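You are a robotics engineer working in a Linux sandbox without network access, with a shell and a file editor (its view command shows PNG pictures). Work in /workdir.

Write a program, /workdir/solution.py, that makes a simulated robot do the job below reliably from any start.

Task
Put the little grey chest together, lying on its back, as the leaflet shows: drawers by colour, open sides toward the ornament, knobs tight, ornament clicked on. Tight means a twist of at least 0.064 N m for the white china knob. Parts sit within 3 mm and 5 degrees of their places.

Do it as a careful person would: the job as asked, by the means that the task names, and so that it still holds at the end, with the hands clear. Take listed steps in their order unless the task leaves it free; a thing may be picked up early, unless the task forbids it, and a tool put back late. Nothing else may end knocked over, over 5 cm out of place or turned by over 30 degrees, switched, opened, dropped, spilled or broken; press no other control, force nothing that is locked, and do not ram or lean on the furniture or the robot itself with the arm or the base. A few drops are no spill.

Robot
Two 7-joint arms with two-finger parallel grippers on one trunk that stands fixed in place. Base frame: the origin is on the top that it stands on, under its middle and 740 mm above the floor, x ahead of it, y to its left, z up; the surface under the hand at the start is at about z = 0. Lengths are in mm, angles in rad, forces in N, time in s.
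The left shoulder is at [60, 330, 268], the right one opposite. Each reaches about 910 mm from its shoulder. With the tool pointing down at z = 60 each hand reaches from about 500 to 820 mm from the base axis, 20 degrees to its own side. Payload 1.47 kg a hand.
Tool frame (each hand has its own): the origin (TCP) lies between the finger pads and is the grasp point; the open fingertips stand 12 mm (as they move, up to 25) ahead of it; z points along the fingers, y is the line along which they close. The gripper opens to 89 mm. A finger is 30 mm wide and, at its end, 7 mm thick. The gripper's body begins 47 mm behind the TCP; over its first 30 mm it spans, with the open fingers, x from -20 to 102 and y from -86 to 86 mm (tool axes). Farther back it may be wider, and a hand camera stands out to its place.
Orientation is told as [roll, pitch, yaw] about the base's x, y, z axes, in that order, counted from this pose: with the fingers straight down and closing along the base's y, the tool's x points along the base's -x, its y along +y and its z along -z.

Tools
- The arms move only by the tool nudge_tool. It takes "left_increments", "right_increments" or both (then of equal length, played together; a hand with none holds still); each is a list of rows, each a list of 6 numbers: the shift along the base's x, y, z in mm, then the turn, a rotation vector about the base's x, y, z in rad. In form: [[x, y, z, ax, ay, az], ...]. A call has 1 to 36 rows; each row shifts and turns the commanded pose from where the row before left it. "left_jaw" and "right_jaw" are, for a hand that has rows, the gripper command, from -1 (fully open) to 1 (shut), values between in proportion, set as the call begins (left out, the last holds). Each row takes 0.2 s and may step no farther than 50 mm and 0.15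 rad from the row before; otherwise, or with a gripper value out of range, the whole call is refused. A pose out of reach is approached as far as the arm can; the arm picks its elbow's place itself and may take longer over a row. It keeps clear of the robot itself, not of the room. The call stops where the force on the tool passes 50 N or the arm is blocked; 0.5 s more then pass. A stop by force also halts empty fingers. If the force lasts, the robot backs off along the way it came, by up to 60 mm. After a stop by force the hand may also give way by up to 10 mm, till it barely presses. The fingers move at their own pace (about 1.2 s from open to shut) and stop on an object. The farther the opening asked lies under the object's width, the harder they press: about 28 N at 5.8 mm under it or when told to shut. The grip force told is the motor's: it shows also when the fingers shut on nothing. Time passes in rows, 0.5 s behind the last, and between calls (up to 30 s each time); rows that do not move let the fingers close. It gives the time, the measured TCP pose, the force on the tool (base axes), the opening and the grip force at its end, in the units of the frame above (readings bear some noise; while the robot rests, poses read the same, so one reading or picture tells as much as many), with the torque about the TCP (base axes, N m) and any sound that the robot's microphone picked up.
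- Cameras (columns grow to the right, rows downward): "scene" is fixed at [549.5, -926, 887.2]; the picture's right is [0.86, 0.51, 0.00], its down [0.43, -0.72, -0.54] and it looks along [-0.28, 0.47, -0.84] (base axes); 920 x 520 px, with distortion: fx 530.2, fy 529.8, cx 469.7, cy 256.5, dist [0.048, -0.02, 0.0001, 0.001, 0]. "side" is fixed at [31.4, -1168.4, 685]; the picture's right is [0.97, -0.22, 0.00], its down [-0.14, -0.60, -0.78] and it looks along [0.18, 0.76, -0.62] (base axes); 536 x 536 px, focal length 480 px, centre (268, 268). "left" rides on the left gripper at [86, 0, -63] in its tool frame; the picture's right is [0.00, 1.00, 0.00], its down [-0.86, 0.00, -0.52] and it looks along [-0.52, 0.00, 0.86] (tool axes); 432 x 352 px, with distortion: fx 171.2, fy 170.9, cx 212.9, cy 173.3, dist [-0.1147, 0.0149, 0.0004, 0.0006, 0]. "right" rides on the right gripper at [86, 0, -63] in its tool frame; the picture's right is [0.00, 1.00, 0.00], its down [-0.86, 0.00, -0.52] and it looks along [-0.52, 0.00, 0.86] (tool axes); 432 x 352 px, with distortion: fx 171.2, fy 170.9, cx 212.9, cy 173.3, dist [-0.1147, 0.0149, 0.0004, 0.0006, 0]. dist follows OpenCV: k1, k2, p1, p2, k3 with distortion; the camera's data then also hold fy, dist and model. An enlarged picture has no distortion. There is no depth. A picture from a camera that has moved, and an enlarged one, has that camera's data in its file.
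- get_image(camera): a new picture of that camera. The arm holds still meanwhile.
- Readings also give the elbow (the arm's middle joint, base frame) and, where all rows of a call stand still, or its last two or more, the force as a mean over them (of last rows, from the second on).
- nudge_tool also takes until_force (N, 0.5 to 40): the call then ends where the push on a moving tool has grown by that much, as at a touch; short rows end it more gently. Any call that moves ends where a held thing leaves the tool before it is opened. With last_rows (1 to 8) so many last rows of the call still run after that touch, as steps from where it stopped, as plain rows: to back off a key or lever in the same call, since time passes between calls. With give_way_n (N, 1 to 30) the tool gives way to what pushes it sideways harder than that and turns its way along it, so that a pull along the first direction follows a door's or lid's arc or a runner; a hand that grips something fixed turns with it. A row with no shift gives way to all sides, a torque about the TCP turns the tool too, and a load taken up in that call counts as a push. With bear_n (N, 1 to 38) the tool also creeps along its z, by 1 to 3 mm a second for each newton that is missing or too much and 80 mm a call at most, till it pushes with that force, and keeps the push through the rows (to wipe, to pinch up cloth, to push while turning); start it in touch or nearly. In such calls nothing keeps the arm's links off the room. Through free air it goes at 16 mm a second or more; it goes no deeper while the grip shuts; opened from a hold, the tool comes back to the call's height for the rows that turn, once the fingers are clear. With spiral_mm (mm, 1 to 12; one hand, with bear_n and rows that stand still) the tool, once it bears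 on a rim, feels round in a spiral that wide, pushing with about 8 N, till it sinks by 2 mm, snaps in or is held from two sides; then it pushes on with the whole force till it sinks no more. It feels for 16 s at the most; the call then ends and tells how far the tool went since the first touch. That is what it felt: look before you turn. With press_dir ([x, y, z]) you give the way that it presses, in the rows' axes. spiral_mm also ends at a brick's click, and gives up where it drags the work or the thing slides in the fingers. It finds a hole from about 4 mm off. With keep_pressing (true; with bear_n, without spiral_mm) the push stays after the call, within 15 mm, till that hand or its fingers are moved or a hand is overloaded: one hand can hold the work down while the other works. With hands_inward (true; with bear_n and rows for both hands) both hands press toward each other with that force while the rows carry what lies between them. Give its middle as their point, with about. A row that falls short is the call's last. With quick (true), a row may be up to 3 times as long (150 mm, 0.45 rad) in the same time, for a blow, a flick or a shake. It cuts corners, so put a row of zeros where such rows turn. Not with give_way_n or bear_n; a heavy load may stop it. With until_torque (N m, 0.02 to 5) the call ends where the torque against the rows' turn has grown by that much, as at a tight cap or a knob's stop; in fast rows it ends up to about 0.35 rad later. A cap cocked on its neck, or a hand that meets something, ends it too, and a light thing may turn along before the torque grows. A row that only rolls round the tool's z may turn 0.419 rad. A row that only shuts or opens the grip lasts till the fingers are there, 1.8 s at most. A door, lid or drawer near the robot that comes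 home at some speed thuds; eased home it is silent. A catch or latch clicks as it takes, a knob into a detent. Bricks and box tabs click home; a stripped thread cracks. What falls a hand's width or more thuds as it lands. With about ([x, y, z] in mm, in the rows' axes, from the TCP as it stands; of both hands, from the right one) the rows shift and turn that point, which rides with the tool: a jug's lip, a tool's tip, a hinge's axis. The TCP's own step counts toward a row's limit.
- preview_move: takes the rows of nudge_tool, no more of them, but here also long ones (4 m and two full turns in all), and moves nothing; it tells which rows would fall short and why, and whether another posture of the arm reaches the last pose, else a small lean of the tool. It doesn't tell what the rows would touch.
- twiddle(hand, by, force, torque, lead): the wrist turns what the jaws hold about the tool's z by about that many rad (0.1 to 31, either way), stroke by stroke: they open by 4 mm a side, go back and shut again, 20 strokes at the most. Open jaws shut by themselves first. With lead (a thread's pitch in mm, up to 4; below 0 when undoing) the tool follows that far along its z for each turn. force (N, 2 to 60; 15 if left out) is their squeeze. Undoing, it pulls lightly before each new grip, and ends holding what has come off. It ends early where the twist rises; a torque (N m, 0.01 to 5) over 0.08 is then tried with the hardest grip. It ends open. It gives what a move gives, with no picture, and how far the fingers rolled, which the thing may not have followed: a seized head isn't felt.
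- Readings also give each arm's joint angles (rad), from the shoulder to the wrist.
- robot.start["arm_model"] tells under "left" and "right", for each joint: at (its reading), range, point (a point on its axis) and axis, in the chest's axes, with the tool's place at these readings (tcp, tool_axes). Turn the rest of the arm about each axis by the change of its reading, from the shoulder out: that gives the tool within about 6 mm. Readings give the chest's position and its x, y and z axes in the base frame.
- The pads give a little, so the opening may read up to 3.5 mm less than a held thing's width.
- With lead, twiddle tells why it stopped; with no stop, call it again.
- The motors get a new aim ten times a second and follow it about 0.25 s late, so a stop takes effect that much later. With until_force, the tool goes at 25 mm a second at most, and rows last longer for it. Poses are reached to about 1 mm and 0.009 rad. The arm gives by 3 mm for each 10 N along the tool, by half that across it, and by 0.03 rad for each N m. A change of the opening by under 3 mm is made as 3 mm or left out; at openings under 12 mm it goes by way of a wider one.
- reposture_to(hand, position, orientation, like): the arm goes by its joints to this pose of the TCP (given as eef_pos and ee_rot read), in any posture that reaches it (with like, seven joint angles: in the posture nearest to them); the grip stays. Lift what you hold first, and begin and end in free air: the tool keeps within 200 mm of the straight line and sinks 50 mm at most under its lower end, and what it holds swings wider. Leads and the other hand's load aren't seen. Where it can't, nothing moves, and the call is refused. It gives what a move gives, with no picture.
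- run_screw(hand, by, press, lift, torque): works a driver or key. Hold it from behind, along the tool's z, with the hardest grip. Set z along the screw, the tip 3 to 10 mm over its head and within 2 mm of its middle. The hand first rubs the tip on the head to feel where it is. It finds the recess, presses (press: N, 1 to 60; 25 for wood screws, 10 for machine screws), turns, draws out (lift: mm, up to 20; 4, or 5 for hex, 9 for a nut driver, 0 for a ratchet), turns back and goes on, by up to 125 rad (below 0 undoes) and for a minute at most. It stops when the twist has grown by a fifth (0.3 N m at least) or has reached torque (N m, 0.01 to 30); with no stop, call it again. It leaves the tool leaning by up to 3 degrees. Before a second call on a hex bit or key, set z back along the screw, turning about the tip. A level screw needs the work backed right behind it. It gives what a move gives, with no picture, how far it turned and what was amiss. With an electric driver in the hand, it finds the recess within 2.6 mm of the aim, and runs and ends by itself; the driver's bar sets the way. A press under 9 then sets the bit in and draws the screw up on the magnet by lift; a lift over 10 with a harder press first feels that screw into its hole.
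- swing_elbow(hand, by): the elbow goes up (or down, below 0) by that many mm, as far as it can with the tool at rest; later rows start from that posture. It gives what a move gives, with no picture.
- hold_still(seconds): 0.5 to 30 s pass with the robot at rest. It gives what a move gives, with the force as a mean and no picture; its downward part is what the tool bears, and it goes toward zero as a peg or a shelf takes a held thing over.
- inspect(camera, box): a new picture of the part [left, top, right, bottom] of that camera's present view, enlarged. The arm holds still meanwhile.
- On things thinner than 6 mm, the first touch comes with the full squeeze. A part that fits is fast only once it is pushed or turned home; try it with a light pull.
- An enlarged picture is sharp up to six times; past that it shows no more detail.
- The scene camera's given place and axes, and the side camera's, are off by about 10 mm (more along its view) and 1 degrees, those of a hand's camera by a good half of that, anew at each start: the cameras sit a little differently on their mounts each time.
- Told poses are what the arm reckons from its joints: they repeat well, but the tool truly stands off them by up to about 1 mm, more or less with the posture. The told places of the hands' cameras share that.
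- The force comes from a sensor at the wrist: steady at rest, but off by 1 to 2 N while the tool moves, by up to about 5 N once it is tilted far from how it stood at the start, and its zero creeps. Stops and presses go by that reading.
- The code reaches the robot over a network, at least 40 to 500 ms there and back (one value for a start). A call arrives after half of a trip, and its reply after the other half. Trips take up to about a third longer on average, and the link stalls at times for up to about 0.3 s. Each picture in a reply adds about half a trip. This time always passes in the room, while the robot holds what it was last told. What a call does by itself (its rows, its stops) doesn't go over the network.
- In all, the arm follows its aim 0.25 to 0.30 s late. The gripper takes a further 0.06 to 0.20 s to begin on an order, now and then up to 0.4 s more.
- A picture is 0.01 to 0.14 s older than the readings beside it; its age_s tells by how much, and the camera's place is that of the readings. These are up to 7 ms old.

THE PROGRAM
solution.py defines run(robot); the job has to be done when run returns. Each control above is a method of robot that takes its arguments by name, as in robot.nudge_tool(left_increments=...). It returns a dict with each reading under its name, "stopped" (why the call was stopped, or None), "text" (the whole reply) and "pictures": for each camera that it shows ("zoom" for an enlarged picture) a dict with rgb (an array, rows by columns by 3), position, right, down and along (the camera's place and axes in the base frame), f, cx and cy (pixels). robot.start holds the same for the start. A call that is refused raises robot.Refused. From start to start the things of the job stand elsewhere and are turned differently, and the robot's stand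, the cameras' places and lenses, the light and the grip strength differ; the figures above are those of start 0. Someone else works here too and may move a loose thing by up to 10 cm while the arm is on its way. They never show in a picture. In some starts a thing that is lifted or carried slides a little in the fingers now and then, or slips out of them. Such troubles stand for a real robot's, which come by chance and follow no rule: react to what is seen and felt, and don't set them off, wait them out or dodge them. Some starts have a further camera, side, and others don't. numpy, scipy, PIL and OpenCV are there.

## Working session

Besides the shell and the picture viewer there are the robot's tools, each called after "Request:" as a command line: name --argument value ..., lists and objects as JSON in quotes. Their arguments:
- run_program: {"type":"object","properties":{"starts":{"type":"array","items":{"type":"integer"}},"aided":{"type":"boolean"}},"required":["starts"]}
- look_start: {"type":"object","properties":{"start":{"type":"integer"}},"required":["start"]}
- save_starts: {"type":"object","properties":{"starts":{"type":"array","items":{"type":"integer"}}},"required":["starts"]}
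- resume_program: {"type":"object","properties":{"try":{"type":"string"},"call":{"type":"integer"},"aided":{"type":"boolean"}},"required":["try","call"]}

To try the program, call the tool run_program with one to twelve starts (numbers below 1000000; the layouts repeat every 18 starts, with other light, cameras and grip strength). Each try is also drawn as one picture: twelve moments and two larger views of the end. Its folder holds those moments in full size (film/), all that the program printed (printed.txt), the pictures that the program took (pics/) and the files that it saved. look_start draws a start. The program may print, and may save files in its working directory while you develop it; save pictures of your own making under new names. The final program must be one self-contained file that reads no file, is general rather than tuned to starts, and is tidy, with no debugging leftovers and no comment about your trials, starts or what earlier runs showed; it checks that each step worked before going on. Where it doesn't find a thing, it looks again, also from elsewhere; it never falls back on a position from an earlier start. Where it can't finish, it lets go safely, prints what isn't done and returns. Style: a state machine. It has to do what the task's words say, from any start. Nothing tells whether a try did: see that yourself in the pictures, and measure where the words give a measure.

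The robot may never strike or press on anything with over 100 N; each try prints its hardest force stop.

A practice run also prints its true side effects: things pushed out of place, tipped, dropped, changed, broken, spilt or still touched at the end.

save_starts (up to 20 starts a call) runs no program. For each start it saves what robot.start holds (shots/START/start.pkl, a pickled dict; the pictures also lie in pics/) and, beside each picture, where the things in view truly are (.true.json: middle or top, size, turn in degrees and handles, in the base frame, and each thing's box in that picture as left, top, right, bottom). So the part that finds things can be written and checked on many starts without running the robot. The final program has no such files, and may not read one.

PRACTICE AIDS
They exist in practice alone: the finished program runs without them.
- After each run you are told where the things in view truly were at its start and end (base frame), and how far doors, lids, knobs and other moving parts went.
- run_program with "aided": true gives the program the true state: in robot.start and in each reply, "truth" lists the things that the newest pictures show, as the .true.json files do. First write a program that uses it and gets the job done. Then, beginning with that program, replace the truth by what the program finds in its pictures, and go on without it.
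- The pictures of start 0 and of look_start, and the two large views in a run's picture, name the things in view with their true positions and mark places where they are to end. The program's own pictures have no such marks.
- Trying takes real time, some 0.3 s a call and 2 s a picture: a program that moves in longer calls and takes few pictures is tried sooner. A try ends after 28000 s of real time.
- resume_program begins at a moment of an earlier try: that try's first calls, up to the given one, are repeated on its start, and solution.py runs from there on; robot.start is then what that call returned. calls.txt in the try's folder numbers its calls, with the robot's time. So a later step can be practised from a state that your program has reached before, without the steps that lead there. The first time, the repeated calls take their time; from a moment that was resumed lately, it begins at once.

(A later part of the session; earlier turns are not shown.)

Request:
run_program --starts '[0,3,5,6,7,9,12,13]'

```text
start 0: the program ran to its end; ended at 1613 s after 687 calls; force stops 0; side effects: none; picture: runs/031_start0/film.png
truly, at the start (base frame, mm): little grey chest middle [373.0, -365.0, 39.0], turned -4.0 degrees; long divider middle [457.0, -676.0, 41.0], turned -101.0 degrees; short divider middle [379.0, -661.0, 41.0], turned -101.0 degrees; short divider middle [418.0, -669.0, 41.0], turned -101.0 degrees; small pink drawer middle [458.0, -122.0, 40.0], turned 87.0 degrees; small yellow drawer middle [104.0, -208.0, 40.0], turned 21.0 degrees; small green drawer middle [368.0, -54.0, 40.0], turned 95.0 degrees; small teal drawer middle [543.0, -26.0, 40.0], turned 175.0 degrees; small blue drawer middle [200.0, -187.0,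 40.0], turned 50.0 degrees; small purple drawer middle [339.0, -139.0, 40.0], turned -55.0 degrees; white china knob middle [143.0, -429.0, 13.0], turned -29.0 degrees; white china knob middle [262.0, -511.0, 13.0], turned 70.0 degrees; white china knob middle [100.0, -634.0, 13.0], turned 110.0 degrees; white china knob middle [381.0, -527.0, 13.0], turned -53.0 degrees; white china knob middle [203.0, -613.0, 13.0], turned -53.0 degrees; white china knob middle [254.0, -613.0, 13.0], turned -124.0 degrees
truly, at the end (base frame, mm): little grey chest middle [373.0, -365.0, 39.0], turned -4.0 degrees; long divider middle [372.0, -372.0, 38.0], turned -4.0 degrees; short divider middle [341.0, -370.0, 38.0], turned -94.0 degrees; short divider middle [405.0, -374.0, 38.0], turned -94.0 degrees; small pink drawer middle [310.0, -339.0, 45.0], turned -4.0 degrees; small yellow drawer middle [375.0, -344.0, 45.0], turned -4.0 degrees; small green drawer middle [439.0, -349.0, 45.0], turned -4.0 degrees; small teal drawer middle [307.0, -394.0, 45.0], turned -4.0 degrees; small blue drawer middle [371.0, -400.0, 45.0], turned -3.0 degrees; small purple drawer middle [434.0, -404.0, 45.0], turned -4.0 degrees; white china knob middle [143.0, -429.0, 13.0], turned -29.0 degrees; white china knob middle [262.0, -511.0, 13.0], turned 70.0 degrees; white china knob middle [100.0, -634.0, 13.0], turned 110.0 degrees; white china knob middle [381.0, -527.0, 13.0], turned -53.0 degrees; white china knob middle [203.0, -613.0, 13.0], turned -53.0 degrees; white china knob middle [254.0, -613.0, 13.0], turned -124.0 degrees
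Not done: green drawer's knob, yellow drawer's kno
real time 1300 calls 687 MB 257 cpu 178

start 3: the program ran to its end; ended at 1113 s after 587 calls; force stops 0; side effects: none; picture: runs/031_start3/film.png
truly, at the start (base frame, mm): little grey chest middle [278.0, 201.0, 39.0], turned -89.0 degrees; long divider middle [427.0, -65.0, 41.0], turned -91.0 degrees; short divider middle [347.0, -63.0, 41.0], turned -91.0 degrees; short divider middle [387.0, -64.0, 41.0], turned -91.0 degrees; small pink drawer middle [391.0, 397.0, 40.0], turned -108.0 degrees; small yellow drawer middle [219.0, 372.0, 40.0], turned -137.0 degrees; small green drawer middle [314.0, 534.0, 40.0], turned -54.0 degrees; small teal drawer middle [442.0, 522.0, 40.0], turned 84.0 degrees; small blue drawer middle [141.0, 477.0, 40.0], turned 159.0 degrees; small purple drawer middle [307.0, 430.0, 40.0], turned -110.0 degrees; white china knob middle [112.0, 138.0, 13.0], turned 155.0 degrees; white china knob middle [216.0, 46.0, 13.0], turned -72.0 degrees; white china knob middle [151.0, -115.0, 13.0], turned 29.0 degrees; white china knob middle [412.0, 156.0, 13.0], turned -105.0 degrees; white china knob middle [270.0, 24.0, 13.0], turned 4.0 degrees; white china knob middle [261.0, -117.0, 13.0], turned 5.0 degrees
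truly, at the end (base frame, mm): little grey chest middle [278.0, 201.0, 39.0], turned -89.0 degrees; long divider middle [270.0, 200.0, 38.0], turned -89.0 degrees; short divider middle [270.0, 232.0, 38.0], turned 1.0 degrees; short divider middle [271.0, 169.0, 38.0], turned 1.0 degrees; small pink drawer middle [297.0, 265.0, 45.0], turned -89.0 degrees; small yellow drawer middle [299.0, 201.0, 45.0], turned -89.0 degrees; small green drawer middle [299.0, 138.0, 45.0], turned -89.0 degrees; small teal drawer middle [242.0, 265.0, 45.0], turned -89.0 degrees; small blue drawer middle [243.0, 200.0, 45.0], turned -89.0 degrees; small purple drawer middle [243.0, 137.0, 45.0], turned -89.0 degrees; white china knob middle [112.0, 138.0, 13.0], turned 155.0 degrees; white china knob middle [216.0, 46.0, 13.0], turned -72.0 degrees; white china knob middle [151.0, -115.0, 13.0], turned 29.0 degrees; white china knob middle [412.0, 156.0, 13.0], turned -105.0 degrees; white china knob middle [270.0, 24.0, 13.0], turned 4.0 degrees; white china knob middle [261.0, -117.0, 13.0], turned 5.0 degrees
Not done: green drawer's knob, yellow drawer's kno
real time 945 calls 587 MB 259 cpu 117

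start 5: the program ran to its end; ended at 899 s after 481 calls; force stops 0; side effects: none; picture: runs/031_start5/film.png
truly, at the start (base frame, mm): little grey chest middle [296.0, 29.0, 39.0], turned -79.0 degrees; long divider middle [463.0, -205.0, 41.0], turned -99.0 degrees; short divider middle [384.0, -192.0, 41.0], turned -99.0 degrees; short divider middle [424.0, -199.0, 41.0], turned -99.0 degrees; small pink drawer middle [459.0, 160.0, 40.0], turned -26.0 degrees; small yellow drawer middle [216.0, 218.0, 40.0], turned -80.0 degrees; small green drawer middle [315.0, 250.0, 40.0], turned 99.0 degrees; small teal drawer middle [443.0, 369.0, 40.0], turned 17.0 degrees; small blue drawer middle [215.0, 330.0, 40.0], turned 166.0 degrees; small purple drawer middle [436.0, 274.0, 40.0], turned -134.0 degrees; white china knob middle [102.0, -80.0, 13.0], turned -171.0 degrees; white china knob middle [177.0, -236.0, 13.0], turned -93.0 degrees; white china knob middle [193.0, -317.0, 13.0], turned -138.0 degrees; white china knob middle [303.0, -159.0, 13.0], turned -69.0 degrees; white china knob middle [240.0, -184.0, 13.0], turned -68.0 degrees; white china knob middle [352.0, -292.0, 13.0], turned 178.0 degrees
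truly, at the end (base frame, mm): little grey chest middle [296.0, 29.0, 39.0], turned -79.0 degrees; long divider middle [290.0, 28.0, 38.0], turned -79.0 degrees; short divider middle [296.0, -4.0, 38.0], turned 11.0 degrees; short divider middle [283.0, 59.0, 38.0], turned 11.0 degrees; small pink drawer middle [305.0, 95.0, 45.0], turned -79.0 degrees; small yellow drawer middle [318.0, 33.0, 45.0], turned -79.0 degrees; small green drawer middle [330.0, -30.0, 45.0], turned -79.0 degrees; small teal drawer middle [249.0, 86.0, 45.0], turned -79.0 degrees; small blue drawer middle [261.0, 22.0, 45.0], turned -79.0 degrees; small purple drawer middle [275.0, -40.0, 45.0], turned -79.0 degrees; white china knob middle [102.0, -80.0, 13.0], turned -171.0 degrees; white china knob middle [177.0, -236.0, 13.0], turned -93.0 degrees; white china knob middle [193.0, -317.0, 13.0], turned -138.0 degrees; white china knob middle [303.0, -159.0, 13.0], turned -69.0 degrees; white china knob middle [240.0, -184.0, 13.0], turned -68.0 degrees; white china knob middle [352.0, -292.0, 13.0], turned 178.0 degrees
Not done: green drawer's knob, yellow drawer's kno
real time 766 calls 481 MB 258 cpu 87

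start 6: the program ran to its end; ended at 1472 s after 677 calls; force stops 0; side effects: none; picture: runs/031_start6/film.png
truly, at the start (base frame, mm): little grey chest middle [321.0, -406.0, 39.0], turned 175.0 degrees; long divider middle [468.0, -663.0, 41.0], turned -85.0 degrees; short divider middle [388.0, -671.0, 41.0], turned -85.0 degrees; short divider middle [428.0, -667.0, 41.0], turned -85.0 degrees; small pink drawer middle [432.0, -235.0, 40.0], turned -92.0 degrees; small yellow drawer middle [222.0, -240.0, 40.0], turned 31.0 degrees; small green drawer middle [310.0, -83.0, 40.0], turned 109.0 degrees; small teal drawer middle [478.0, -108.0, 40.0], turned 10.0 degrees; small blue drawer middle [107.0, -173.0, 40.0], turned -64.0 degrees; small purple drawer middle [327.0, -185.0, 40.0], turned -89.0 degrees; white china knob middle [121.0, -463.0, 13.0], turned -85.0 degrees; white china knob middle [168.0, -641.0, 13.0], turned 35.0 degrees; white china knob middle [210.0, -567.0, 13.0], turned 166.0 degrees; white china knob middle [397.0, -566.0, 13.0], turned 109.0 degrees; white china knob middle [276.0, -570.0, 13.0], turned 78.0 degrees; white china knob middle [350.0, -758.0, 13.0], turned -36.0 degrees
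truly, at the end (base frame, mm): little grey chest middle [321.0, -406.0, 39.0], turned 175.0 degrees; long divider middle [321.0, -400.0, 38.0], turned 175.0 degrees; short divider middle [353.0, -402.0, 38.0], turned -95.0 degrees; short divider middle [290.0, -397.0, 38.0], turned -95.0 degrees; small pink drawer middle [383.0, -433.0, 45.0], turned 175.0 degrees; small yellow drawer middle [319.0, -427.0, 45.0], turned 175.0 degrees; small green drawer middle [255.0, -422.0, 45.0], turned 175.0 degrees; small teal drawer middle [387.0, -378.0, 45.0], turned 175.0 degrees; small blue drawer middle [324.0, -371.0, 45.0], turned 175.0 degrees; small purple drawer middle [260.0, -366.0, 45.0], turned 175.0 degrees; white china knob middle [121.0, -463.0, 13.0], turned -85.0 degrees; white china knob middle [168.0, -641.0, 13.0], turned 35.0 degrees; white china knob middle [210.0, -567.0, 13.0], turned 166.0 degrees; white china knob middle [397.0, -566.0, 13.0], turned 109.0 degrees; white china knob middle [276.0, -570.0, 13.0], turned 78.0 degrees; white china knob middle [350.0, -758.0, 13.0], turned -36.0 degrees
Not done: green drawer's knob, yellow drawer's kno
real time 1180 calls 677 MB 259 cpu 137

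start 7: the program ran to its end; ended at 1053 s after 562 calls; force stops 0; side effects: none; picture: runs/031_start7/film.png
truly, at the start (base frame, mm): little grey chest middle [359.0, 128.0, 39.0], turned -47.0 degrees; long divider middle [453.0, -156.0, 41.0], turned -102.0 degrees; short divider middle [375.0, -140.0, 41.0], turned -102.0 degrees; short divider middle [414.0, -148.0, 41.0], turned -102.0 degrees; small pink drawer middle [382.0, 331.0, 40.0], turned -81.0 degrees; small yellow drawer middle [192.0, 323.0, 40.0], turned -72.0 degrees; small green drawer middle [357.0, 436.0, 40.0], turned -14.0 degrees; small teal drawer middle [448.0, 454.0, 40.0], turned -149.0 degrees; small blue drawer middle [179.0, 441.0, 40.0], turned 85.0 degrees; small purple drawer middle [276.0, 346.0, 40.0], turned -14.0 degrees; white china knob middle [167.0, 49.0, 13.0], turned -73.0 degrees; white china knob middle [72.0, -90.0, 13.0], turned -93.0 degrees; white china knob middle [118.0, -143.0, 13.0], turned -100.0 degrees; white china knob middle [181.0, -38.0, 13.0], turned -126.0 degrees; white china knob middle [368.0, -43.0, 13.0], turned -174.0 degrees; white china knob middle [305.0, -95.0, 13.0], turned 68.0 degrees
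truly, at the end (base frame, mm): little grey chest middle [359.0, 128.0, 39.0], turned -47.0 degrees; long divider middle [354.0, 124.0, 38.0], turned -47.0 degrees; short divider middle [376.0, 100.0, 38.0], turned -137.0 degrees; short divider middle [332.0, 146.0, 38.0], turned -136.0 degrees; small pink drawer middle [330.0, 189.0, 45.0], turned -46.0 degrees; small yellow drawer middle [374.0, 142.0, 45.0], turned -47.0 degrees; small green drawer middle [418.0, 96.0, 45.0], turned -47.0 degrees; small teal drawer middle [290.0, 150.0, 45.0], turned -46.0 degrees; small blue drawer middle [334.0, 105.0, 45.0], turned -47.0 degrees; small purple drawer middle [378.0, 59.0, 45.0], turned -47.0 degrees; white china knob middle [167.0, 49.0, 13.0], turned -73.0 degrees; white china knob middle [72.0, -90.0, 13.0], turned -93.0 degrees; white china knob middle [118.0, -143.0, 13.0], turned -100.0 degrees; white china knob middle [181.0, -38.0, 13.0], turned -126.0 degrees; white china knob middle [368.0, -43.0, 13.0], turned -174.0 degrees; white china knob middle [305.0, -95.0, 13.0], turned 68.0 degrees
Not done: green drawer's knob, yellow drawer's kno
real time 921 calls 562 MB 259 cpu 115

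start 9: the program ran to its end; ended at 1653 s after 908 calls; force stops 0; side effects: none; picture: runs/031_start9/film.png
truly, at the start (base frame, mm): little grey chest middle [316.0, -23.0, 39.0], turned -93.0 degrees; long divider middle [426.0, -285.0, 41.0], turned -88.0 degrees; short divider middle [346.0, -288.0, 41.0], turned -88.0 degrees; short divider middle [386.0, -287.0, 41.0], turned -88.0 degrees; small pink drawer middle [404.0, 156.0, 40.0], turned -89.0 degrees; small yellow drawer middle [113.0, 78.0, 40.0], turned 53.0 degrees; small green drawer middle [270.0, 280.0, 40.0], turned -18.0 degrees; small teal drawer middle [459.0, 279.0, 40.0], turned 67.0 degrees; small blue drawer middle [200.0, 159.0, 40.0], turned 7.0 degrees; small purple drawer middle [314.0, 160.0, 40.0], turned -83.0 degrees; white china knob middle [240.0, -209.0, 13.0], turned -140.0 degrees; white china knob middle [79.0, -97.0, 13.0], turned -105.0 degrees; white china knob middle [176.0, -158.0, 13.0], turned 168.0 degrees; white china knob middle [335.0, -172.0, 13.0], turned -4.0 degrees; white china knob middle [284.0, -259.0, 13.0], turned 0.0 degrees; white china knob middle [265.0, -340.0, 13.0], turned -115.0 degrees
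truly, at the end (base frame, mm): little grey chest middle [316.0, -23.0, 39.0], turned -93.0 degrees; long divider middle [310.0, -23.0, 38.0], turned -93.0 degrees; short divider middle [311.0, 9.0, 38.0], turned -3.0 degrees; short divider middle [308.0, -55.0, 38.0], turned -3.0 degrees; small pink drawer middle [341.0, 39.0, 45.0], turned -93.0 degrees; small yellow drawer middle [337.0, -25.0, 45.0], turned -93.0 degrees; small green drawer middle [334.0, -88.0, 45.0], turned -94.0 degrees; small teal drawer middle [286.0, 42.0, 45.0], turned -93.0 degrees; small blue drawer middle [282.0, -22.0, 45.0], turned -93.0 degrees; small purple drawer middle [278.0, -85.0, 45.0], turned -93.0 degrees; white china knob middle [240.0, -209.0, 13.0], turned -140.0 degrees; white china knob middle [79.0, -99.0, 13.0], turned -104.0 degrees; white china knob middle [176.0, -158.0, 13.0], turned 168.0 degrees; white china knob middle [335.0, -172.0, 13.0], turned -4.0 degrees; white china knob middle [284.0, -259.0, 13.0], turned 0.0 degrees; white china knob middle [265.0, -340.0, 13.0], turned -115.0 degrees
Not done: green drawer's knob, yellow drawer's kno
real time 1408 calls 908 MB 297 cpu 181

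start 12: the program ran to its end; ended at 1005 s after 549 calls; force stops 0; side effects: none; picture: runs/031_start12/film.png
truly, at the start (base frame, mm): little grey chest middle [356.0, 101.0, 39.0], turned -92.0 degrees; long divider middle [421.0, -147.0, 41.0], turned -69.0 degrees; short divider middle [346.0, -175.0, 41.0], turned -69.0 degrees; short divider middle [384.0, -161.0, 41.0], turned -69.0 degrees; small pink drawer middle [405.0, 292.0, 40.0], turned 68.0 degrees; small yellow drawer middle [191.0, 297.0, 40.0], turned 162.0 degrees; small green drawer middle [338.0, 436.0, 40.0], turned -80.0 degrees; small teal drawer middle [435.0, 413.0, 40.0], turned -66.0 degrees; small blue drawer middle [213.0, 379.0, 40.0], turned 15.0 degrees; small purple drawer middle [302.0, 276.0, 40.0], turned -95.0 degrees; white china knob middle [198.0, -8.0, 13.0], turned 77.0 degrees; white china knob middle [187.0, -100.0, 13.0], turned -68.0 degrees; white china knob middle [83.0, -35.0, 13.0], turned -101.0 degrees; white china knob middle [196.0, 83.0, 13.0], turned -174.0 degrees; white china knob middle [206.0, -54.0, 13.0], turned -96.0 degrees; white china knob middle [279.0, -205.0, 13.0], turned -84.0 degrees
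truly, at the end (base frame, mm): little grey chest middle [356.0, 101.0, 39.0], turned -92.0 degrees; long divider middle [349.0, 101.0, 38.0], turned -92.0 degrees; short divider middle [348.0, 69.0, 38.0], turned -2.0 degrees; short divider middle [350.0, 133.0, 38.0], turned -3.0 degrees; small pink drawer middle [379.0, 163.0, 45.0], turned -92.0 degrees; small yellow drawer middle [377.0, 100.0, 45.0], turned -92.0 degrees; small green drawer middle [375.0, 36.0, 45.0], turned -93.0 degrees; small teal drawer middle [324.0, 166.0, 45.0], turned -92.0 degrees; small blue drawer middle [321.0, 102.0, 45.0], turned -92.0 degrees; small purple drawer middle [319.0, 39.0, 45.0], turned -92.0 degrees; white china knob middle [198.0, -8.0, 13.0], turned 77.0 degrees; white china knob middle [187.0, -100.0, 13.0], turned -68.0 degrees; white china knob middle [83.0, -35.0, 13.0], turned -101.0 degrees; white china knob middle [196.0, 83.0, 13.0], turned -174.0 degrees; white china knob middle [206.0, -54.0, 13.0], turned -96.0 degrees; white china knob middle [279.0, -205.0, 13.0], turned -84.0 degrees
Not done: green drawer's knob, yellow drawer's kno
real time 895 calls 549 MB 257 cpu 107

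start 13: the program ran to its end; ended at 1205 s after 643 calls; force stops 0; side effects: none; picture: runs/031_start13/film.png
truly, at the start (base frame, mm): little grey chest middle [270.0, -244.0, 39.0], turned -90.0 degrees; long divider middle [425.0, -529.0, 41.0], turned -88.0 degrees; short divider middle [345.0, -531.0, 41.0], turned -88.0 degrees; short divider middle [385.0, -530.0, 41.0], turned -88.0 degrees; small pink drawer middle [427.0, -81.0, 40.0], turned -52.0 degrees; small yellow drawer middle [124.0, 16.0, 40.0], turned 68.0 degrees; small green drawer middle [308.0, 5.0, 40.0], turned -163.0 degrees; small teal drawer middle [428.0, 59.0, 40.0], turned -167.0 degrees; small blue drawer middle [117.0, -88.0, 40.0], turned -96.0 degrees; small purple drawer middle [325.0, -81.0, 40.0], turned -75.0 degrees; white china knob middle [147.0, -386.0, 13.0], turned 160.0 degrees; white china knob middle [61.0, -426.0, 13.0], turned 157.0 degrees; white china knob middle [154.0, -597.0, 13.0], turned -15.0 degrees; white china knob middle [263.0, -431.0, 13.0], turned -119.0 degrees; white china knob middle [242.0, -494.0, 13.0], turned 139.0 degrees; white china knob middle [220.0, -560.0, 13.0], turned 163.0 degrees
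truly, at the end (base frame, mm): little grey chest middle [270.0, -244.0, 39.0], turned -90.0 degrees; long divider middle [263.0, -244.0, 38.0], turned -90.0 degrees; short divider middle [263.0, -276.0, 38.0], turned 0.0 degrees; short divider middle [263.0, -212.0, 38.0], turned 0.0 degrees; small pink drawer middle [291.0, -179.0, 45.0], turned -90.0 degrees; small yellow drawer middle [291.0, -244.0, 45.0], turned -90.0 degrees; small green drawer middle [292.0, -308.0, 45.0], turned -90.0 degrees; small teal drawer middle [235.0, -180.0, 45.0], turned -90.0 degrees; small blue drawer middle [234.0, -244.0, 45.0], turned -90.0 degrees; small purple drawer middle [236.0, -309.0, 45.0], turned -90.0 degrees; white china knob middle [147.0, -386.0, 13.0], turned 160.0 degrees; white china knob middle [61.0, -426.0, 13.0], turned 157.0 degrees; white china knob middle [154.0, -597.0, 13.0], turned -15.0 degrees; white china knob middle [263.0, -431.0, 13.0], turned -119.0 degrees; white china knob middle [242.0, -494.0, 13.0], turned 139.0 degrees; white china knob middle [220.0, -560.0, 13.0], turned 163.0 degrees
Not done: green drawer's knob, yellow drawer's kno
real time 1005 calls 643 MB 257 cpu 122
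```

```bash
cd /workdir; for s in 0 3 5 6 7 9 12 13; do echo "=== $s"; grep -E "DROP|examined|!!!|drag" runs/031_start$s/notes.txt | cut -c1-170; done
```

```text
=== 0
   DROP left short divider [ 359. -348.    0.]
!!! CARRY: the left short divider left the fingers
   examined True 6 4 [ 392. -363.   78.] [ 392.1 -362.6   75.2] [ 0. -1.  0.]
!!! PICK: the left short divider left the fingers
   examined True 6 4 [253. -69.  33.] [253.4 -68.8  33. ] [0. 0. 1.]
!!! PICK: the green drawer left the fingers
   examined True 6 4 [368. -76.  35.] [367.5 -76.2  35. ] [0. 0. 1.]
   DROP green drawer [ 313. -370.    0.]
!!! CARRY: the green drawer left the fingers
   examined True 6 4 [ 210. -570.   28.] [ 210.1 -572.7   28.2] [-1.  0.  0.]
   DROP yellow drawer [ 347. -324.    0.]
!!! CARRY: the yellow drawer left the fingers
   examined True 6 4 [ 321. -424.   99.] [ 321.3 -424.2   96.2] [ 0.  1. -0.]
!!! PICK: the fingers closed to 0 mm, not on the pink drawer
   examined True 6 4 [457. -39.  35.] [456.9 -38.3  35. ] [0. 0. 1.]
   DROP purple drawer [ 339. -347.    0.]
!!! CARRY: the purple drawer left the fingers
   examined True 6 4 [ 417. -412.  103.] [ 417.1 -412.1   99.8] [-1.  0. -0.]
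=== 3
   DROP right short divider [336. 117.   0.]
!!! CARRY: the right short divider left the fingers
   examined True 6 4 [328. 117. 116.] [318.5 117.9 105.9] [ 0.48 -0.    0.88]
!!! PICK: the fingers closed to 0 mm, not on the green drawer
   examined True 6 4 [226. 485.  35.] [226.7 485.3  35. ] [0. 0. 1.]
   DROP pink drawer [332. 267.   0.]
!!! CARRY: the pink drawer left the fingers
   examined True 6 4 [246. 262.  98.] [249.8 264.6  87.7] [-0.    0.7  -0.72]
   DROP blue drawer [268. 238.   0.]
!!! CARRY: the blue drawer left the fingers
   examined True 6 4 [110. 460.  24.] [110.2 460.9  24.2] [0. 1. 0.]
=== 5
   DROP blue drawer [282. -17.   0.]
!!! CARRY: the blue drawer left the fingers
   examined True 6 4 [243.   1. 117.] [272.3  23.3  85.2] [-0.   -0.74  0.67]
   DROP teal drawer [287.  91.   0.]
!!! CARRY: the teal drawer left the fingers
   examined True 4 3 [90. 24. 28.] [88.4 25.2 28.2] [1. 0. 0.]
=== 6
!!! PICK: the green drawer left the fingers
   examined True 6 4 [ 196. -179.   28.] [ 196.5 -179.2   28.3] [1. 0. 0.]
!!! PICK: the right arm cannot go down from this posture
!!! PICK: the fingers closed to 0 mm, not on the green drawer
   examined True 6 4 [317. -92.  35.] [316.4 -92.3  35. ] [0. 0. 1.]
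   DROP green drawer [ 352. -431.    0.]
!!! CARRY: the green drawer left the fingers
   examined True 6 4 [ 394. -434.  117.] [ 383.7 -433.2   87. ] [0.83 0.   0.56]
   DROP yellow drawer [ 240. -357.    0.]
!!! CARRY: the yellow drawer left the fingers
   examined True 6 4 [ 234. -432.  110.] [ 263.4 -387.9   96.9] [ 0.31 -0.86  0.41]
   DROP pink drawer [ 387. -384.    0.]
!!! CARRY: the pink drawer left the fingers
   examined True 6 4 [ 345. -354.   99.] [ 347.2 -351.6   96.2] [-0.01  1.   -0.  ]
=== 7
   DROP green drawer [391. 163.   0.]
!!! CARRY: the green drawer left the fingers
   examined True 6 4 [378. 136.  99.] [368.8 137.6  87.2] [0.   0.77 0.64]
   DROP yellow drawer [376.  85.   0.]
!!! CARRY: the yellow drawer left the fingers
   examined True 6 4 [ 239. -103.   24.] [ 239.9 -103.2   24.3] [0. 1. 0.]
   DROP purple drawer [347. 156.   0.]
!!! CARRY: the purple drawer left the fingers
   examined True 6 4 [259.  72.  42.] [259.8  72.2  42. ] [ 0.    0.35 -0.94]
=== 9
   DROP green drawer [279. -43.   0.]
!!! CARRY: the green drawer left the fingers
   examined True 6 4 [100. -57.  28.] [100.5 -56.7  28.3] [-1.  0.  0.]
!!! BACK_OFF: the green drawer does not go in
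!!! BACK_OFF: the green drawer does not go in
!!! PICK: the yellow drawer lies otherwise than it did
   DROP yellow drawer [284.  -5.   0.]
!!! CARRY: the yellow drawer left the fingers
   examined True 6 4 [283. -35.  98.] [283.1 -25.2  86. ] [-0.77 -0.    0.64]
   DROP pink drawer [304.  58.   0.]
!!! CARRY: the pink drawer left the fingers
   examined True 6 4 [358.  28.  98.] [359.3  27.8  96.9] [ 0.01 -0.98  0.22]
!!! SET_ASIDE: the pink drawer left the fingers
   examined True 6 4 [188.  19.  35.] [188.3  20.   35. ] [0. 0. 1.]
!!! PICK: the pink drawer left the fingers
   examined True 6 4 [173. -58.  28.] [173.3 -58.3  28.2] [1. 0. 0.]
   DROP blue drawer [269.   4.   0.]
!!! CARRY: the blue drawer left the fingers
   examined True 6 4 [181. -56.  28.] [180.5 -56.9  28.3] [-1.  0.  0.]
!!! PICK: the fingers closed to 0 mm, not on the teal drawer
   examined True 6 4 [412. 315.  35.] [411.9 315.5  35. ] [0. 0. 1.]
=== 12
   DROP yellow drawer [304.  96.   0.]
!!! CARRY: the yellow drawer left the fingers
   examined True 6 4 [349. 100.  98.] [348.3  99.9  94.3] [-0.04 -1.    0.02]
   DROP pink drawer [363.  57.   0.]
!!! CARRY: the pink drawer left the fingers
   examined True 6 4 [249.  85.  42.] [247.8  85.2  42. ] [ 0.    0.35 -0.94]
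   DROP teal drawer [414. 158.   0.]
!!! CARRY: the teal drawer left the fingers
   examined True 6 4 [243. 325.  24.] [241.9 324.8  24.3] [0. 1. 0.]
=== 13
   DROP yellow drawer [ 265. -220.    0.]
!!! CARRY: the yellow drawer left the fingers
   examined True 6 4 [ 305. -223.   98.] [ 305.5 -223.2   94.4] [ 0.   -1.    0.05]
   DROP pink drawer [ 259. -167.    0.]
!!! CARRY: the pink drawer left the fingers
   examined True 4 3 [97. -5. 35.] [97.2 -4.8 35. ] [0. 0. 1.]
   DROP purple drawer [ 303. -183.    0.]
!!! CARRY: the purple drawer left the fingers
   examined True 6 4 [ 228. -227.   99.] [ 227.7 -226.8   96.1] [-0.  1. -0.]
   DROP blue drawer [ 253. -236.    0.]
!!! CARRY: the blue drawer left the fingers
   examined True 6 5 [  50. -132.   23.] [  49.6 -131.3   22.9] [ 0.   -1.    0.05]
```

```bash
cd /workdir; n=$(grep -n "DROP green" runs/031_start9/notes.txt | cut -d: -f1); sed -n "$n,+150p" runs/031_start9/notes.txt | cut -c1-200 | grep -v anyhow
```

```text
   DROP green drawer [279. -43.   0.]
!!! CARRY: the green drawer left the fingers
[337s n173 c173 r333] RECOVER green drawer
[337s n173 c173 r333] FIND_PART green drawer
   find green drawer [(0.73, 0.57, 117, [0.0, 1.0, 0.0]), (0.72, 0.67, 99, [1.0, 0.0, 0.0]), (0.72, 0.62, 82, [0.0, -1.0, 0.0]), (0.72, 0.74, 102, [-1.0, 0.0, 0.0]), (0.66, 0.37, 79, [0.0, 0.3, -0.9])
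   examined True 6 4 [100. -57.  28.] [100.5 -56.7  28.3] [-1.  0.  0.]
   neighbour yellow drawer 0.41 [-14.31  16.58   0.     0.     0.    -0.26]
   neighbour purple drawer's knob 0.81 [-0.23  1.    0.    0.    0.   -0.04]
   neighbour teal drawer's knob 0.71 [-1.15 -0.17  0.    0.    0.   -0.05]
[382s n196 c196 r390] PICK green drawer
   errand right [ 1.42 -0.84 -0.    2.68  0.    1.3   0.24] 8 28 False [114. -24.  28.]
   seen 0.95 74 [ 0.312 -0.843  0.     0.    -0.     0.004]
   close 0.98 261 [ 0.003 -0.074  0.541  0.003 -0.001  0.001]
   grip 48.5 [ 0.24 -0.36 -0.28] [-0.6 -0.5  0.3]
[430s n213 c213 r421] HAND_OVER green drawer
   grip 57.4 [-0.05  0.04 -0.24] [-1.1 -0.3 -0.1]
[460s n229 c229 r448] CARRY green drawer
   chest 0.92 192 [ 0.042  1.428 -0.101 -0.     0.    -0.004]
[474s n236 c236 r462] AIM green drawer
   held 0 [0.46 0.52 0.54 0.46 0.39] 139 [ 0.279 -0.168  0.116 -0.     0.     0.001] [ 0.828  0.877  1.722 -0.     0.001  0.   ]
   held 0 [0.45 0.51 0.45 0.43 0.46] 430 [ 1.362  1.797  0.022 -0.    -0.     0.002] [ 0.197  1.026  2.14  -0.     0.004  0.003]
   chest 0.92 496 [-0.016 -0.388  0.514 -0.001  0.001 -0.   ]
[479s n240 c240 r468] INSERT green drawer
   aimed [-0.9  0.   2.6 -3.2 -4.2 -0.6] [-0.1  0.1 -0.7] [-0.01 -0.01 -0.01]
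   first False [-1.1 -0.  -2.1 -4.2 -2.2 -2.6] [-0.3  0.5 -0.1] [ 0.01 -0.05 -0.02] True
[488s n246 c246 r474] BACK_OFF green drawer
[489s n247 c247 r476] AIM green drawer
   held 0 [0.43 0.46 0.48 0.43 0.42] 138 [ 1.409  1.25   0.133 -0.    -0.     0.   ] [ 0.267  0.859  1.81  -0.     0.     0.001]
   held 0 [0.43 0.47 0.44 0.39 0.41] 440 [ 0.383 -0.148  0.151 -0.     0.001  0.005] [-0.682  0.723  2.304 -0.     0.004  0.003]
   chest 0.92 483 [-0.244  0.032  0.49  -0.001  0.001 -0.   ]
[490s n251 c251 r479] INSERT green drawer
   aimed [-0.2  0.6  2.5  5.7 -0.1  5.1] [-0.2  0.1 -0.6] [-0.01 -0.01  0.  ]
   first False [ 0.5 -0.6 -1.1 -3.3 -4.2 -2.9] [-0.3  0.1  0.1] [-0.01  0.01 -0.01] True
[498s n257 c257 r486] BACK_OFF green drawer
[500s n258 c258 r487] AIM green drawer
   held 0 [0.5  0.45 0.53 0.42 0.5 ] 136 [ 1.624  1.243  0.018 -0.    -0.     0.   ] [ 0.616  0.651  1.962 -0.     0.001  0.   ]
   held 0 [0.46 0.46 0.49 0.38 0.41] 432 [ 0.755  1.611 -0.046 -0.     0.001  0.002] [-0.131  0.99   1.597 -0.     0.005  0.003]
   chest 0.9 495 [ 0.333 -0.065  0.445 -0.001  0.001  0.   ]
[501s n262 c262 r491] INSERT green drawer
   aimed [ 0.1  1.2  3.2  5.5 -2.1 -0.6] [-0.2 -0.2 -0.4] [ 0.03 -0.03  0.  ]
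   first False [ 0.2  1.2 -0.6  5.5 -2.1 -0.6] [ 0.2  0.  -0.1] [-0.01  0.04  0.01] True
[507s n266 c266 r496] BACK_OFF green drawer
[508s n267 c267 r497] AIM green drawer
   held 0 [0.47 0.49 0.49 0.4  0.46] 137 [ 1.454  1.893  0.058 -0.     0.     0.   ] [ 0.545  1.124  2.64  -0.     0.001  0.001]
   held 0 [0.47 0.49 0.47 0.41 0.39] 443 [ 0.651 -0.088  0.07  -0.     0.     0.005] [-0.462  0.801  2.276 -0.     0.005  0.002]
   chest 0.9 480 [-0.224 -0.111  0.635 -0.001  0.001  0.   ]
[510s n271 c271 r501] INSERT green drawer
   aimed [-0.5 -1.3  3.  -4.7  4.8 -3.4] [-0.2  0.3 -0.7] [-0.04 -0.01  0.  ]
   first False [-0.2 -1.1 -1.  -6.7  4.8 -3.4] [-0.2  0.2  0.4] [-0.01  0.09  0.01] True
[518s n277 c277 r507] BACK_OFF green drawer
[519s n278 c278 r509] AIM green drawer
   held 0 [0.53 0.48 0.52 0.44 0.52] 137 [ 0.963  1.269 -0.094 -0.     0.     0.001] [ 0.415  0.504  2.125 -0.     0.     0.001]
   held 0 [0.47 0.51 0.52 0.39 0.43] 436 [ 1.148  1.592  0.06  -0.     0.     0.004] [ 0.357  1.066  1.822 -0.     0.004  0.005]
   chest 0.92 477 [-0.035  0.1    0.689 -0.     0.001  0.   ]
[520s n282 c282 r512] INSERT green drawer
   aimed [ 1.2  0.2  2.4  5.3 -0.2 -2.2] [ 0.1  0.5 -0.5] [-0.08  0.04 -0.01]
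   first False [ 1.   0.  -1.1  5.3 -2.2 -2.2] [0.1 0.1 0.5] [0.01 0.08 0.  ] True
[528s n287 c287 r518] BACK_OFF green drawer
[529s n288 c288 r519] AIM green drawer
   held 1 [0.46 0.49 0.48 0.48 0.46] 134 [ 1.096  1.689 -0.057 -0.     0.     0.   ] [ 0.381  0.912  2.411 -0.     0.     0.001]
   held 1 [0.46 0.5  0.51 0.4  0.4 ] 433 [ 1.106 -0.327 -0.077 -0.    -0.     0.003] [-0.125  0.799  2.425 -0.     0.004  0.004]
   chest 0.89 487 [ 0.096  0.152  0.469 -0.001  0.001  0.   ]
[531s n292 c292 r522] INSERT green drawer
   aimed [-0.4 -0.   2.1  1.3 -2.3 -2.9] [ 0.   0.1 -0.7] [-0.03  0.01 -0.01]
   first True [-0.6  0.1 -3.3  1.3 -4.3 -2.9] [ 0.   0.4 -0.7] [-0.07  0.01  0.01] False
   down [-1.   0.4 -3.7  1.3 -2.3 -2.9] [-0.1  0.9 -0.4] [-0.01  0.03 -0.01] True
[540s n299 c299 r530] BACK_OFF green drawer
[542s n300 c300 r531] AIM green drawer
   held 0 [0.46 0.48 0.51 0.41 0.46] 137 [ 1.27   1.619 -0.004 -0.     0.     0.001] [ 0.353  0.873  2.438 -0.     0.     0.001]
   held 0 [0.46 0.48 0.49 0.41 0.38] 443 [ 0.507 -0.042  0.033 -0.     0.     0.004] [-0.47   0.828  2.068 -0.     0.005  0.003]
   chest 0.9 487 [ 0.082 -0.18   0.437 -0.001  0.001  0.   ]
[543s n304 c304 r535] INSERT green drawer
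   aimed [ 0.8  0.5  2.4 -2.8 -2.2  5.4] [-0.1  0.  -0.7] [-0.01  0.    0.  ]
   first False [ 1.   0.4 -0.7 -4.8 -2.2  5.4] [0.  0.2 0.1] [ 0.01  0.02 -0.01] True
[548s n307 c307 r540] BACK_OFF green drawer
!!! BACK_OFF: the green drawer does not go in
[549s n308 c308 r541] RECOVER green drawer
[549s n308 c308 r541] REROUTE green drawer
[549s n308 c308 r541] SET_ASIDE green drawer
   aside [-0.58 -0.26 -3.88] [ 0.  -0.1 -0.1] [190.  20.   0.]
[567s n316 c316 r555] PICK green drawer
   errand right [ 1.22 -0.33 -0.    2.34  0.    1.13 -1.93] 28 28 False [190.  20.   0.]
   seen 0.85 82 [0.834 0.351 0.    0.    0.    0.006]
   close 0.95 394 [ 0.633  0.449  0.385  0.001 -0.004 -0.003]
   grip 56.2 [-0.13  0.2  -0.26] [-0.8 -0.4  0.7]
[602s n335 c335 r576] CARRY green drawer
   chest 0.91 194 [ 0.161 -0.34   0.095 -0.     0.     0.   ]
[606s n338 c338 r581] AIM green drawer
   held 1 [0.4  0.73 0.72 0.57 0.47] 130 [2.217 0.155 0.104 0.    0.001 0.   ] [ 0.675  0.592  8.967  0.     0.    -0.002]
   held 1 [0.42 0.66 0.69 0.58 0.59] 426 [ 2.193  0.234 -0.097  0.     0.002 -0.003] [ 0.88   1.022  9.1    0.001  0.008 -0.008]
   chest 0.92 488 [-0.051 -0.5    0.74  -0.001  0.     0.002]
[611s n342 c342 r587] INSERT green drawer
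   aimed [-0.5 -0.8  2.9 -1.4 -0.3 -0.3] [-0.5 -0.3  0. ] [ 0.04 -0.06  0.  ]
   first True [-0.1 -0.1 -3.3 -1.4 -0.3 -0.3] [-1.  -0.9  0.6] [ 0.03 -0.01  0.  ] True
   down [ 0.4 -0.  -3.7 -1.4 -2.3 -0.3] [-1.  -1.2  0.7] [0. 0. 0.] True
[618s n345 c345 r591] BACK_OFF green drawer
[619s n346 c346 r593] AIM green drawer
   held 2 [0.41 0.66 0.69 0.53 0.57] 130 [ 1.792  0.14   0.083  0.    -0.    -0.001] [ 1.146  0.819  9.165  0.001  0.006 -0.01 ]
   held 2 [0.43 0.69 0.71 0.56 0.53] 423 [ 1.607  0.18  -0.137  0.     0.003 -0.001] [ 0.666  0.858  9.089  0.002  0.008 -0.018]
   chest 0.91 489 [ 0.067  0.107  0.779 -0.001  0.     0.   ]
[620s n350 c350 r597] INSERT green drawer
   aimed [ 0.7 -1.1  2.8 -1.  -0.1  2.7] [-1.  -0.3 -0.1] [ 0.03 -0.13  0.  ]
   first True [ 0.9 -1.1 -4.3 -1.  -0.1  2.7] [-0.8 -0.5  0.5] [-0.05 -0.03  0.03] True
   down [ 1.2 -1.1 -4.8 -2.  -1.1  2.7] [-1.3 -1.1  0.8] [-0.06  0.01  0.04] True
[628s n354 c354 r603] BACK_OFF green drawer
[630s n355 c355 r604] AIM green drawer
   held 1 [0.42 0.68 0.72 0.6  0.58] 129 [ 2.042  0.065  0.106  0.    -0.    -0.001] [ 1.263  0.79   9.213  0.     0.001 -0.003]
   held 1 [0.42 0.68 0.68 0.58 0.57] 421 [ 2.424  0.396 -0.149  0.     0.002 -0.003] [ 1.066  1.108  9.358  0.001  0.004 -0.009]
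   chest 0.9 491 [ 0.101 -0.147  0.647 -0.001  0.     0.   ]
[631s n359 c359 r608] INSERT green drawer
   aimed [-0.5  0.9  2.   3.3 -0.3  1.5] [-0.9 -0.2  0.2] [ 0.03 -0.12  0.  ]
   first True [-0.6  1.4 -3.   3.3 -0.3  1.5] [-1.  -0.7  0.7] [-0.02 -0.01  0.01] True
   down [-0.5  1.3 -3.4  0.3  0.7  2.5] [-1.2 -1.2  1.2] [-0.02  0.09  0.03] True
[637s n362 c362 r613] BACK_OFF green drawer
[639s n363 c363 r614] AIM green drawer
   held 1 [0.43 0.68 0.72 0.59 0.56] 128 [ 1.771  0.239  0.082  0.    -0.    -0.   ] [ 0.978  0.903  9.073  0.     0.001 -0.003]
   held 1 [0.42 0.71 0.71 0.59 0.59] 422 [ 1.935  0.283 -0.133  0.     0.002 -0.002] [ 0.614  0.889  9.298  0.001  0.004 -0.009]
   chest 0.91 482 [-0.192  0.185  0.73  -0.001  0.    -0.   ]
[640s n367 c367 r618] INSERT green drawer
   aimed [-0.  -0.7  2.5  2.2  0.8  2.2] [-0.9 -0.2 -0.2] [ 0.03 -0.11  0.  ]
   first True [ 0.8 -0.7 -4.5  2.2  0.8  2.2] [-0.8 -0.4 -0.1] [ 0.03 -0.03  0.  ] False
   down [ 0.9 -0.3 -4.7  2.2  0.8  2.2] [-0.9 -0.8  0.6] [-0.01  0.02  0.01] True
[650s n374 c374 r625] BACK_OFF green drawer
[651s n375 c375 r626] AIM green drawer
   held 1 [0.45 0.67 0.68 0.64 0.59] 129 [ 1.689  0.276  0.096  0.     0.    -0.001] [ 0.742  0.832  9.304  0.     0.001 -0.002]
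   held 1 [0.41 0.71 0.71 0.58 0.54] 428 [ 2.018  0.328 -0.034  0.     0.002 -0.001] [ 0.922  1.095  9.113  0.001  0.005 -0.01 ]
   chest 0.91 490 [ 0.136 -0.155  0.937 -0.001  0.     0.   ]
[652s n379 c379 r629] INSERT green drawer
   aimed [-0.3 -0.1  3.  -4.5 -1.1  3.1] [-0.8 -0.2 -0.2] [ 0.03 -0.1   0.  ]
   first True [-0.2 -0.1 -3.4 -4.5 -1.1  3.1] [-0.9 -0.3  0.8] [-0.05 -0.1  -0.01] True
   down [ 0.1  0.1 -3.9 -4.5 -1.1  3.1] [-1.1 -0.7  0.4] [-0.07 -0.08  0.  ] True
[659s n382 c382 r634] BACK_OFF green drawer
[661s n383 c383 r635] AIM green drawer
   held 1 [0.4  0.68 0.7  0.61 0.55] 130 [ 2.191  0.065  0.107  0.     0.    -0.   ] [ 1.226  0.593  9.196  0.     0.002 -0.002]
   held 1 [0.42 0.72 0.71 0.57 0.54] 429 [ 1.651  0.368 -0.228  0.     0.002 -0.001] [ 0.578  1.073  8.804  0.001  0.004 -0.01 ]
   chest 0.92 490 [-0.043  0.13   0.954 -0.001  0.001  0.   ]
[662s n387 c387 r638] INSERT green drawer
   aimed [-0.1  0.6  2.4  4.8  0.7  1.6] [-0.6 -0.4  0.1] [ 0.06 -0.08  0.  ]
   first True [ 0.1  0.9 -3.4 -0.2  0.8  2.6] [-1.2 -1.7  2.5] [-0.04  0.08  0.04] False
   down [ 0.7  1.3 -4.1  1.8 -1.2  4.6] [-1.3 -1.4  1. ] [-0.03  0.03  0.03] True
[672s n394 c394 r645] BACK_OFF green drawer
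[673s n395 c395 r647] AIM green drawer
   held 1 [0.44 0.67 0.69 0.56 0.53] 129 [ 2.005  0.164  0.069  0.     0.    -0.001] [ 1.006  0.504  9.191  0.     0.001 -0.002]
   held 1 [0.4  0.69 0.7  0.58 0.55] 425 [ 2.051  0.397 -0.074  0.     0.002 -0.002] [ 0.798  1.181  9.018  0.001  0.003 -0.009]
   chest 0.92 490 [-0.    -0.059  0.898 -0.001  0.001 -0.001]
[674s n399 c399 r652] INSERT green drawer
   aimed [ 0.5 -1.   2.1  1.3  0.6  2.5] [-0.8 -0.2 -0.3] [ 0.03 -0.1   0.  ]
```

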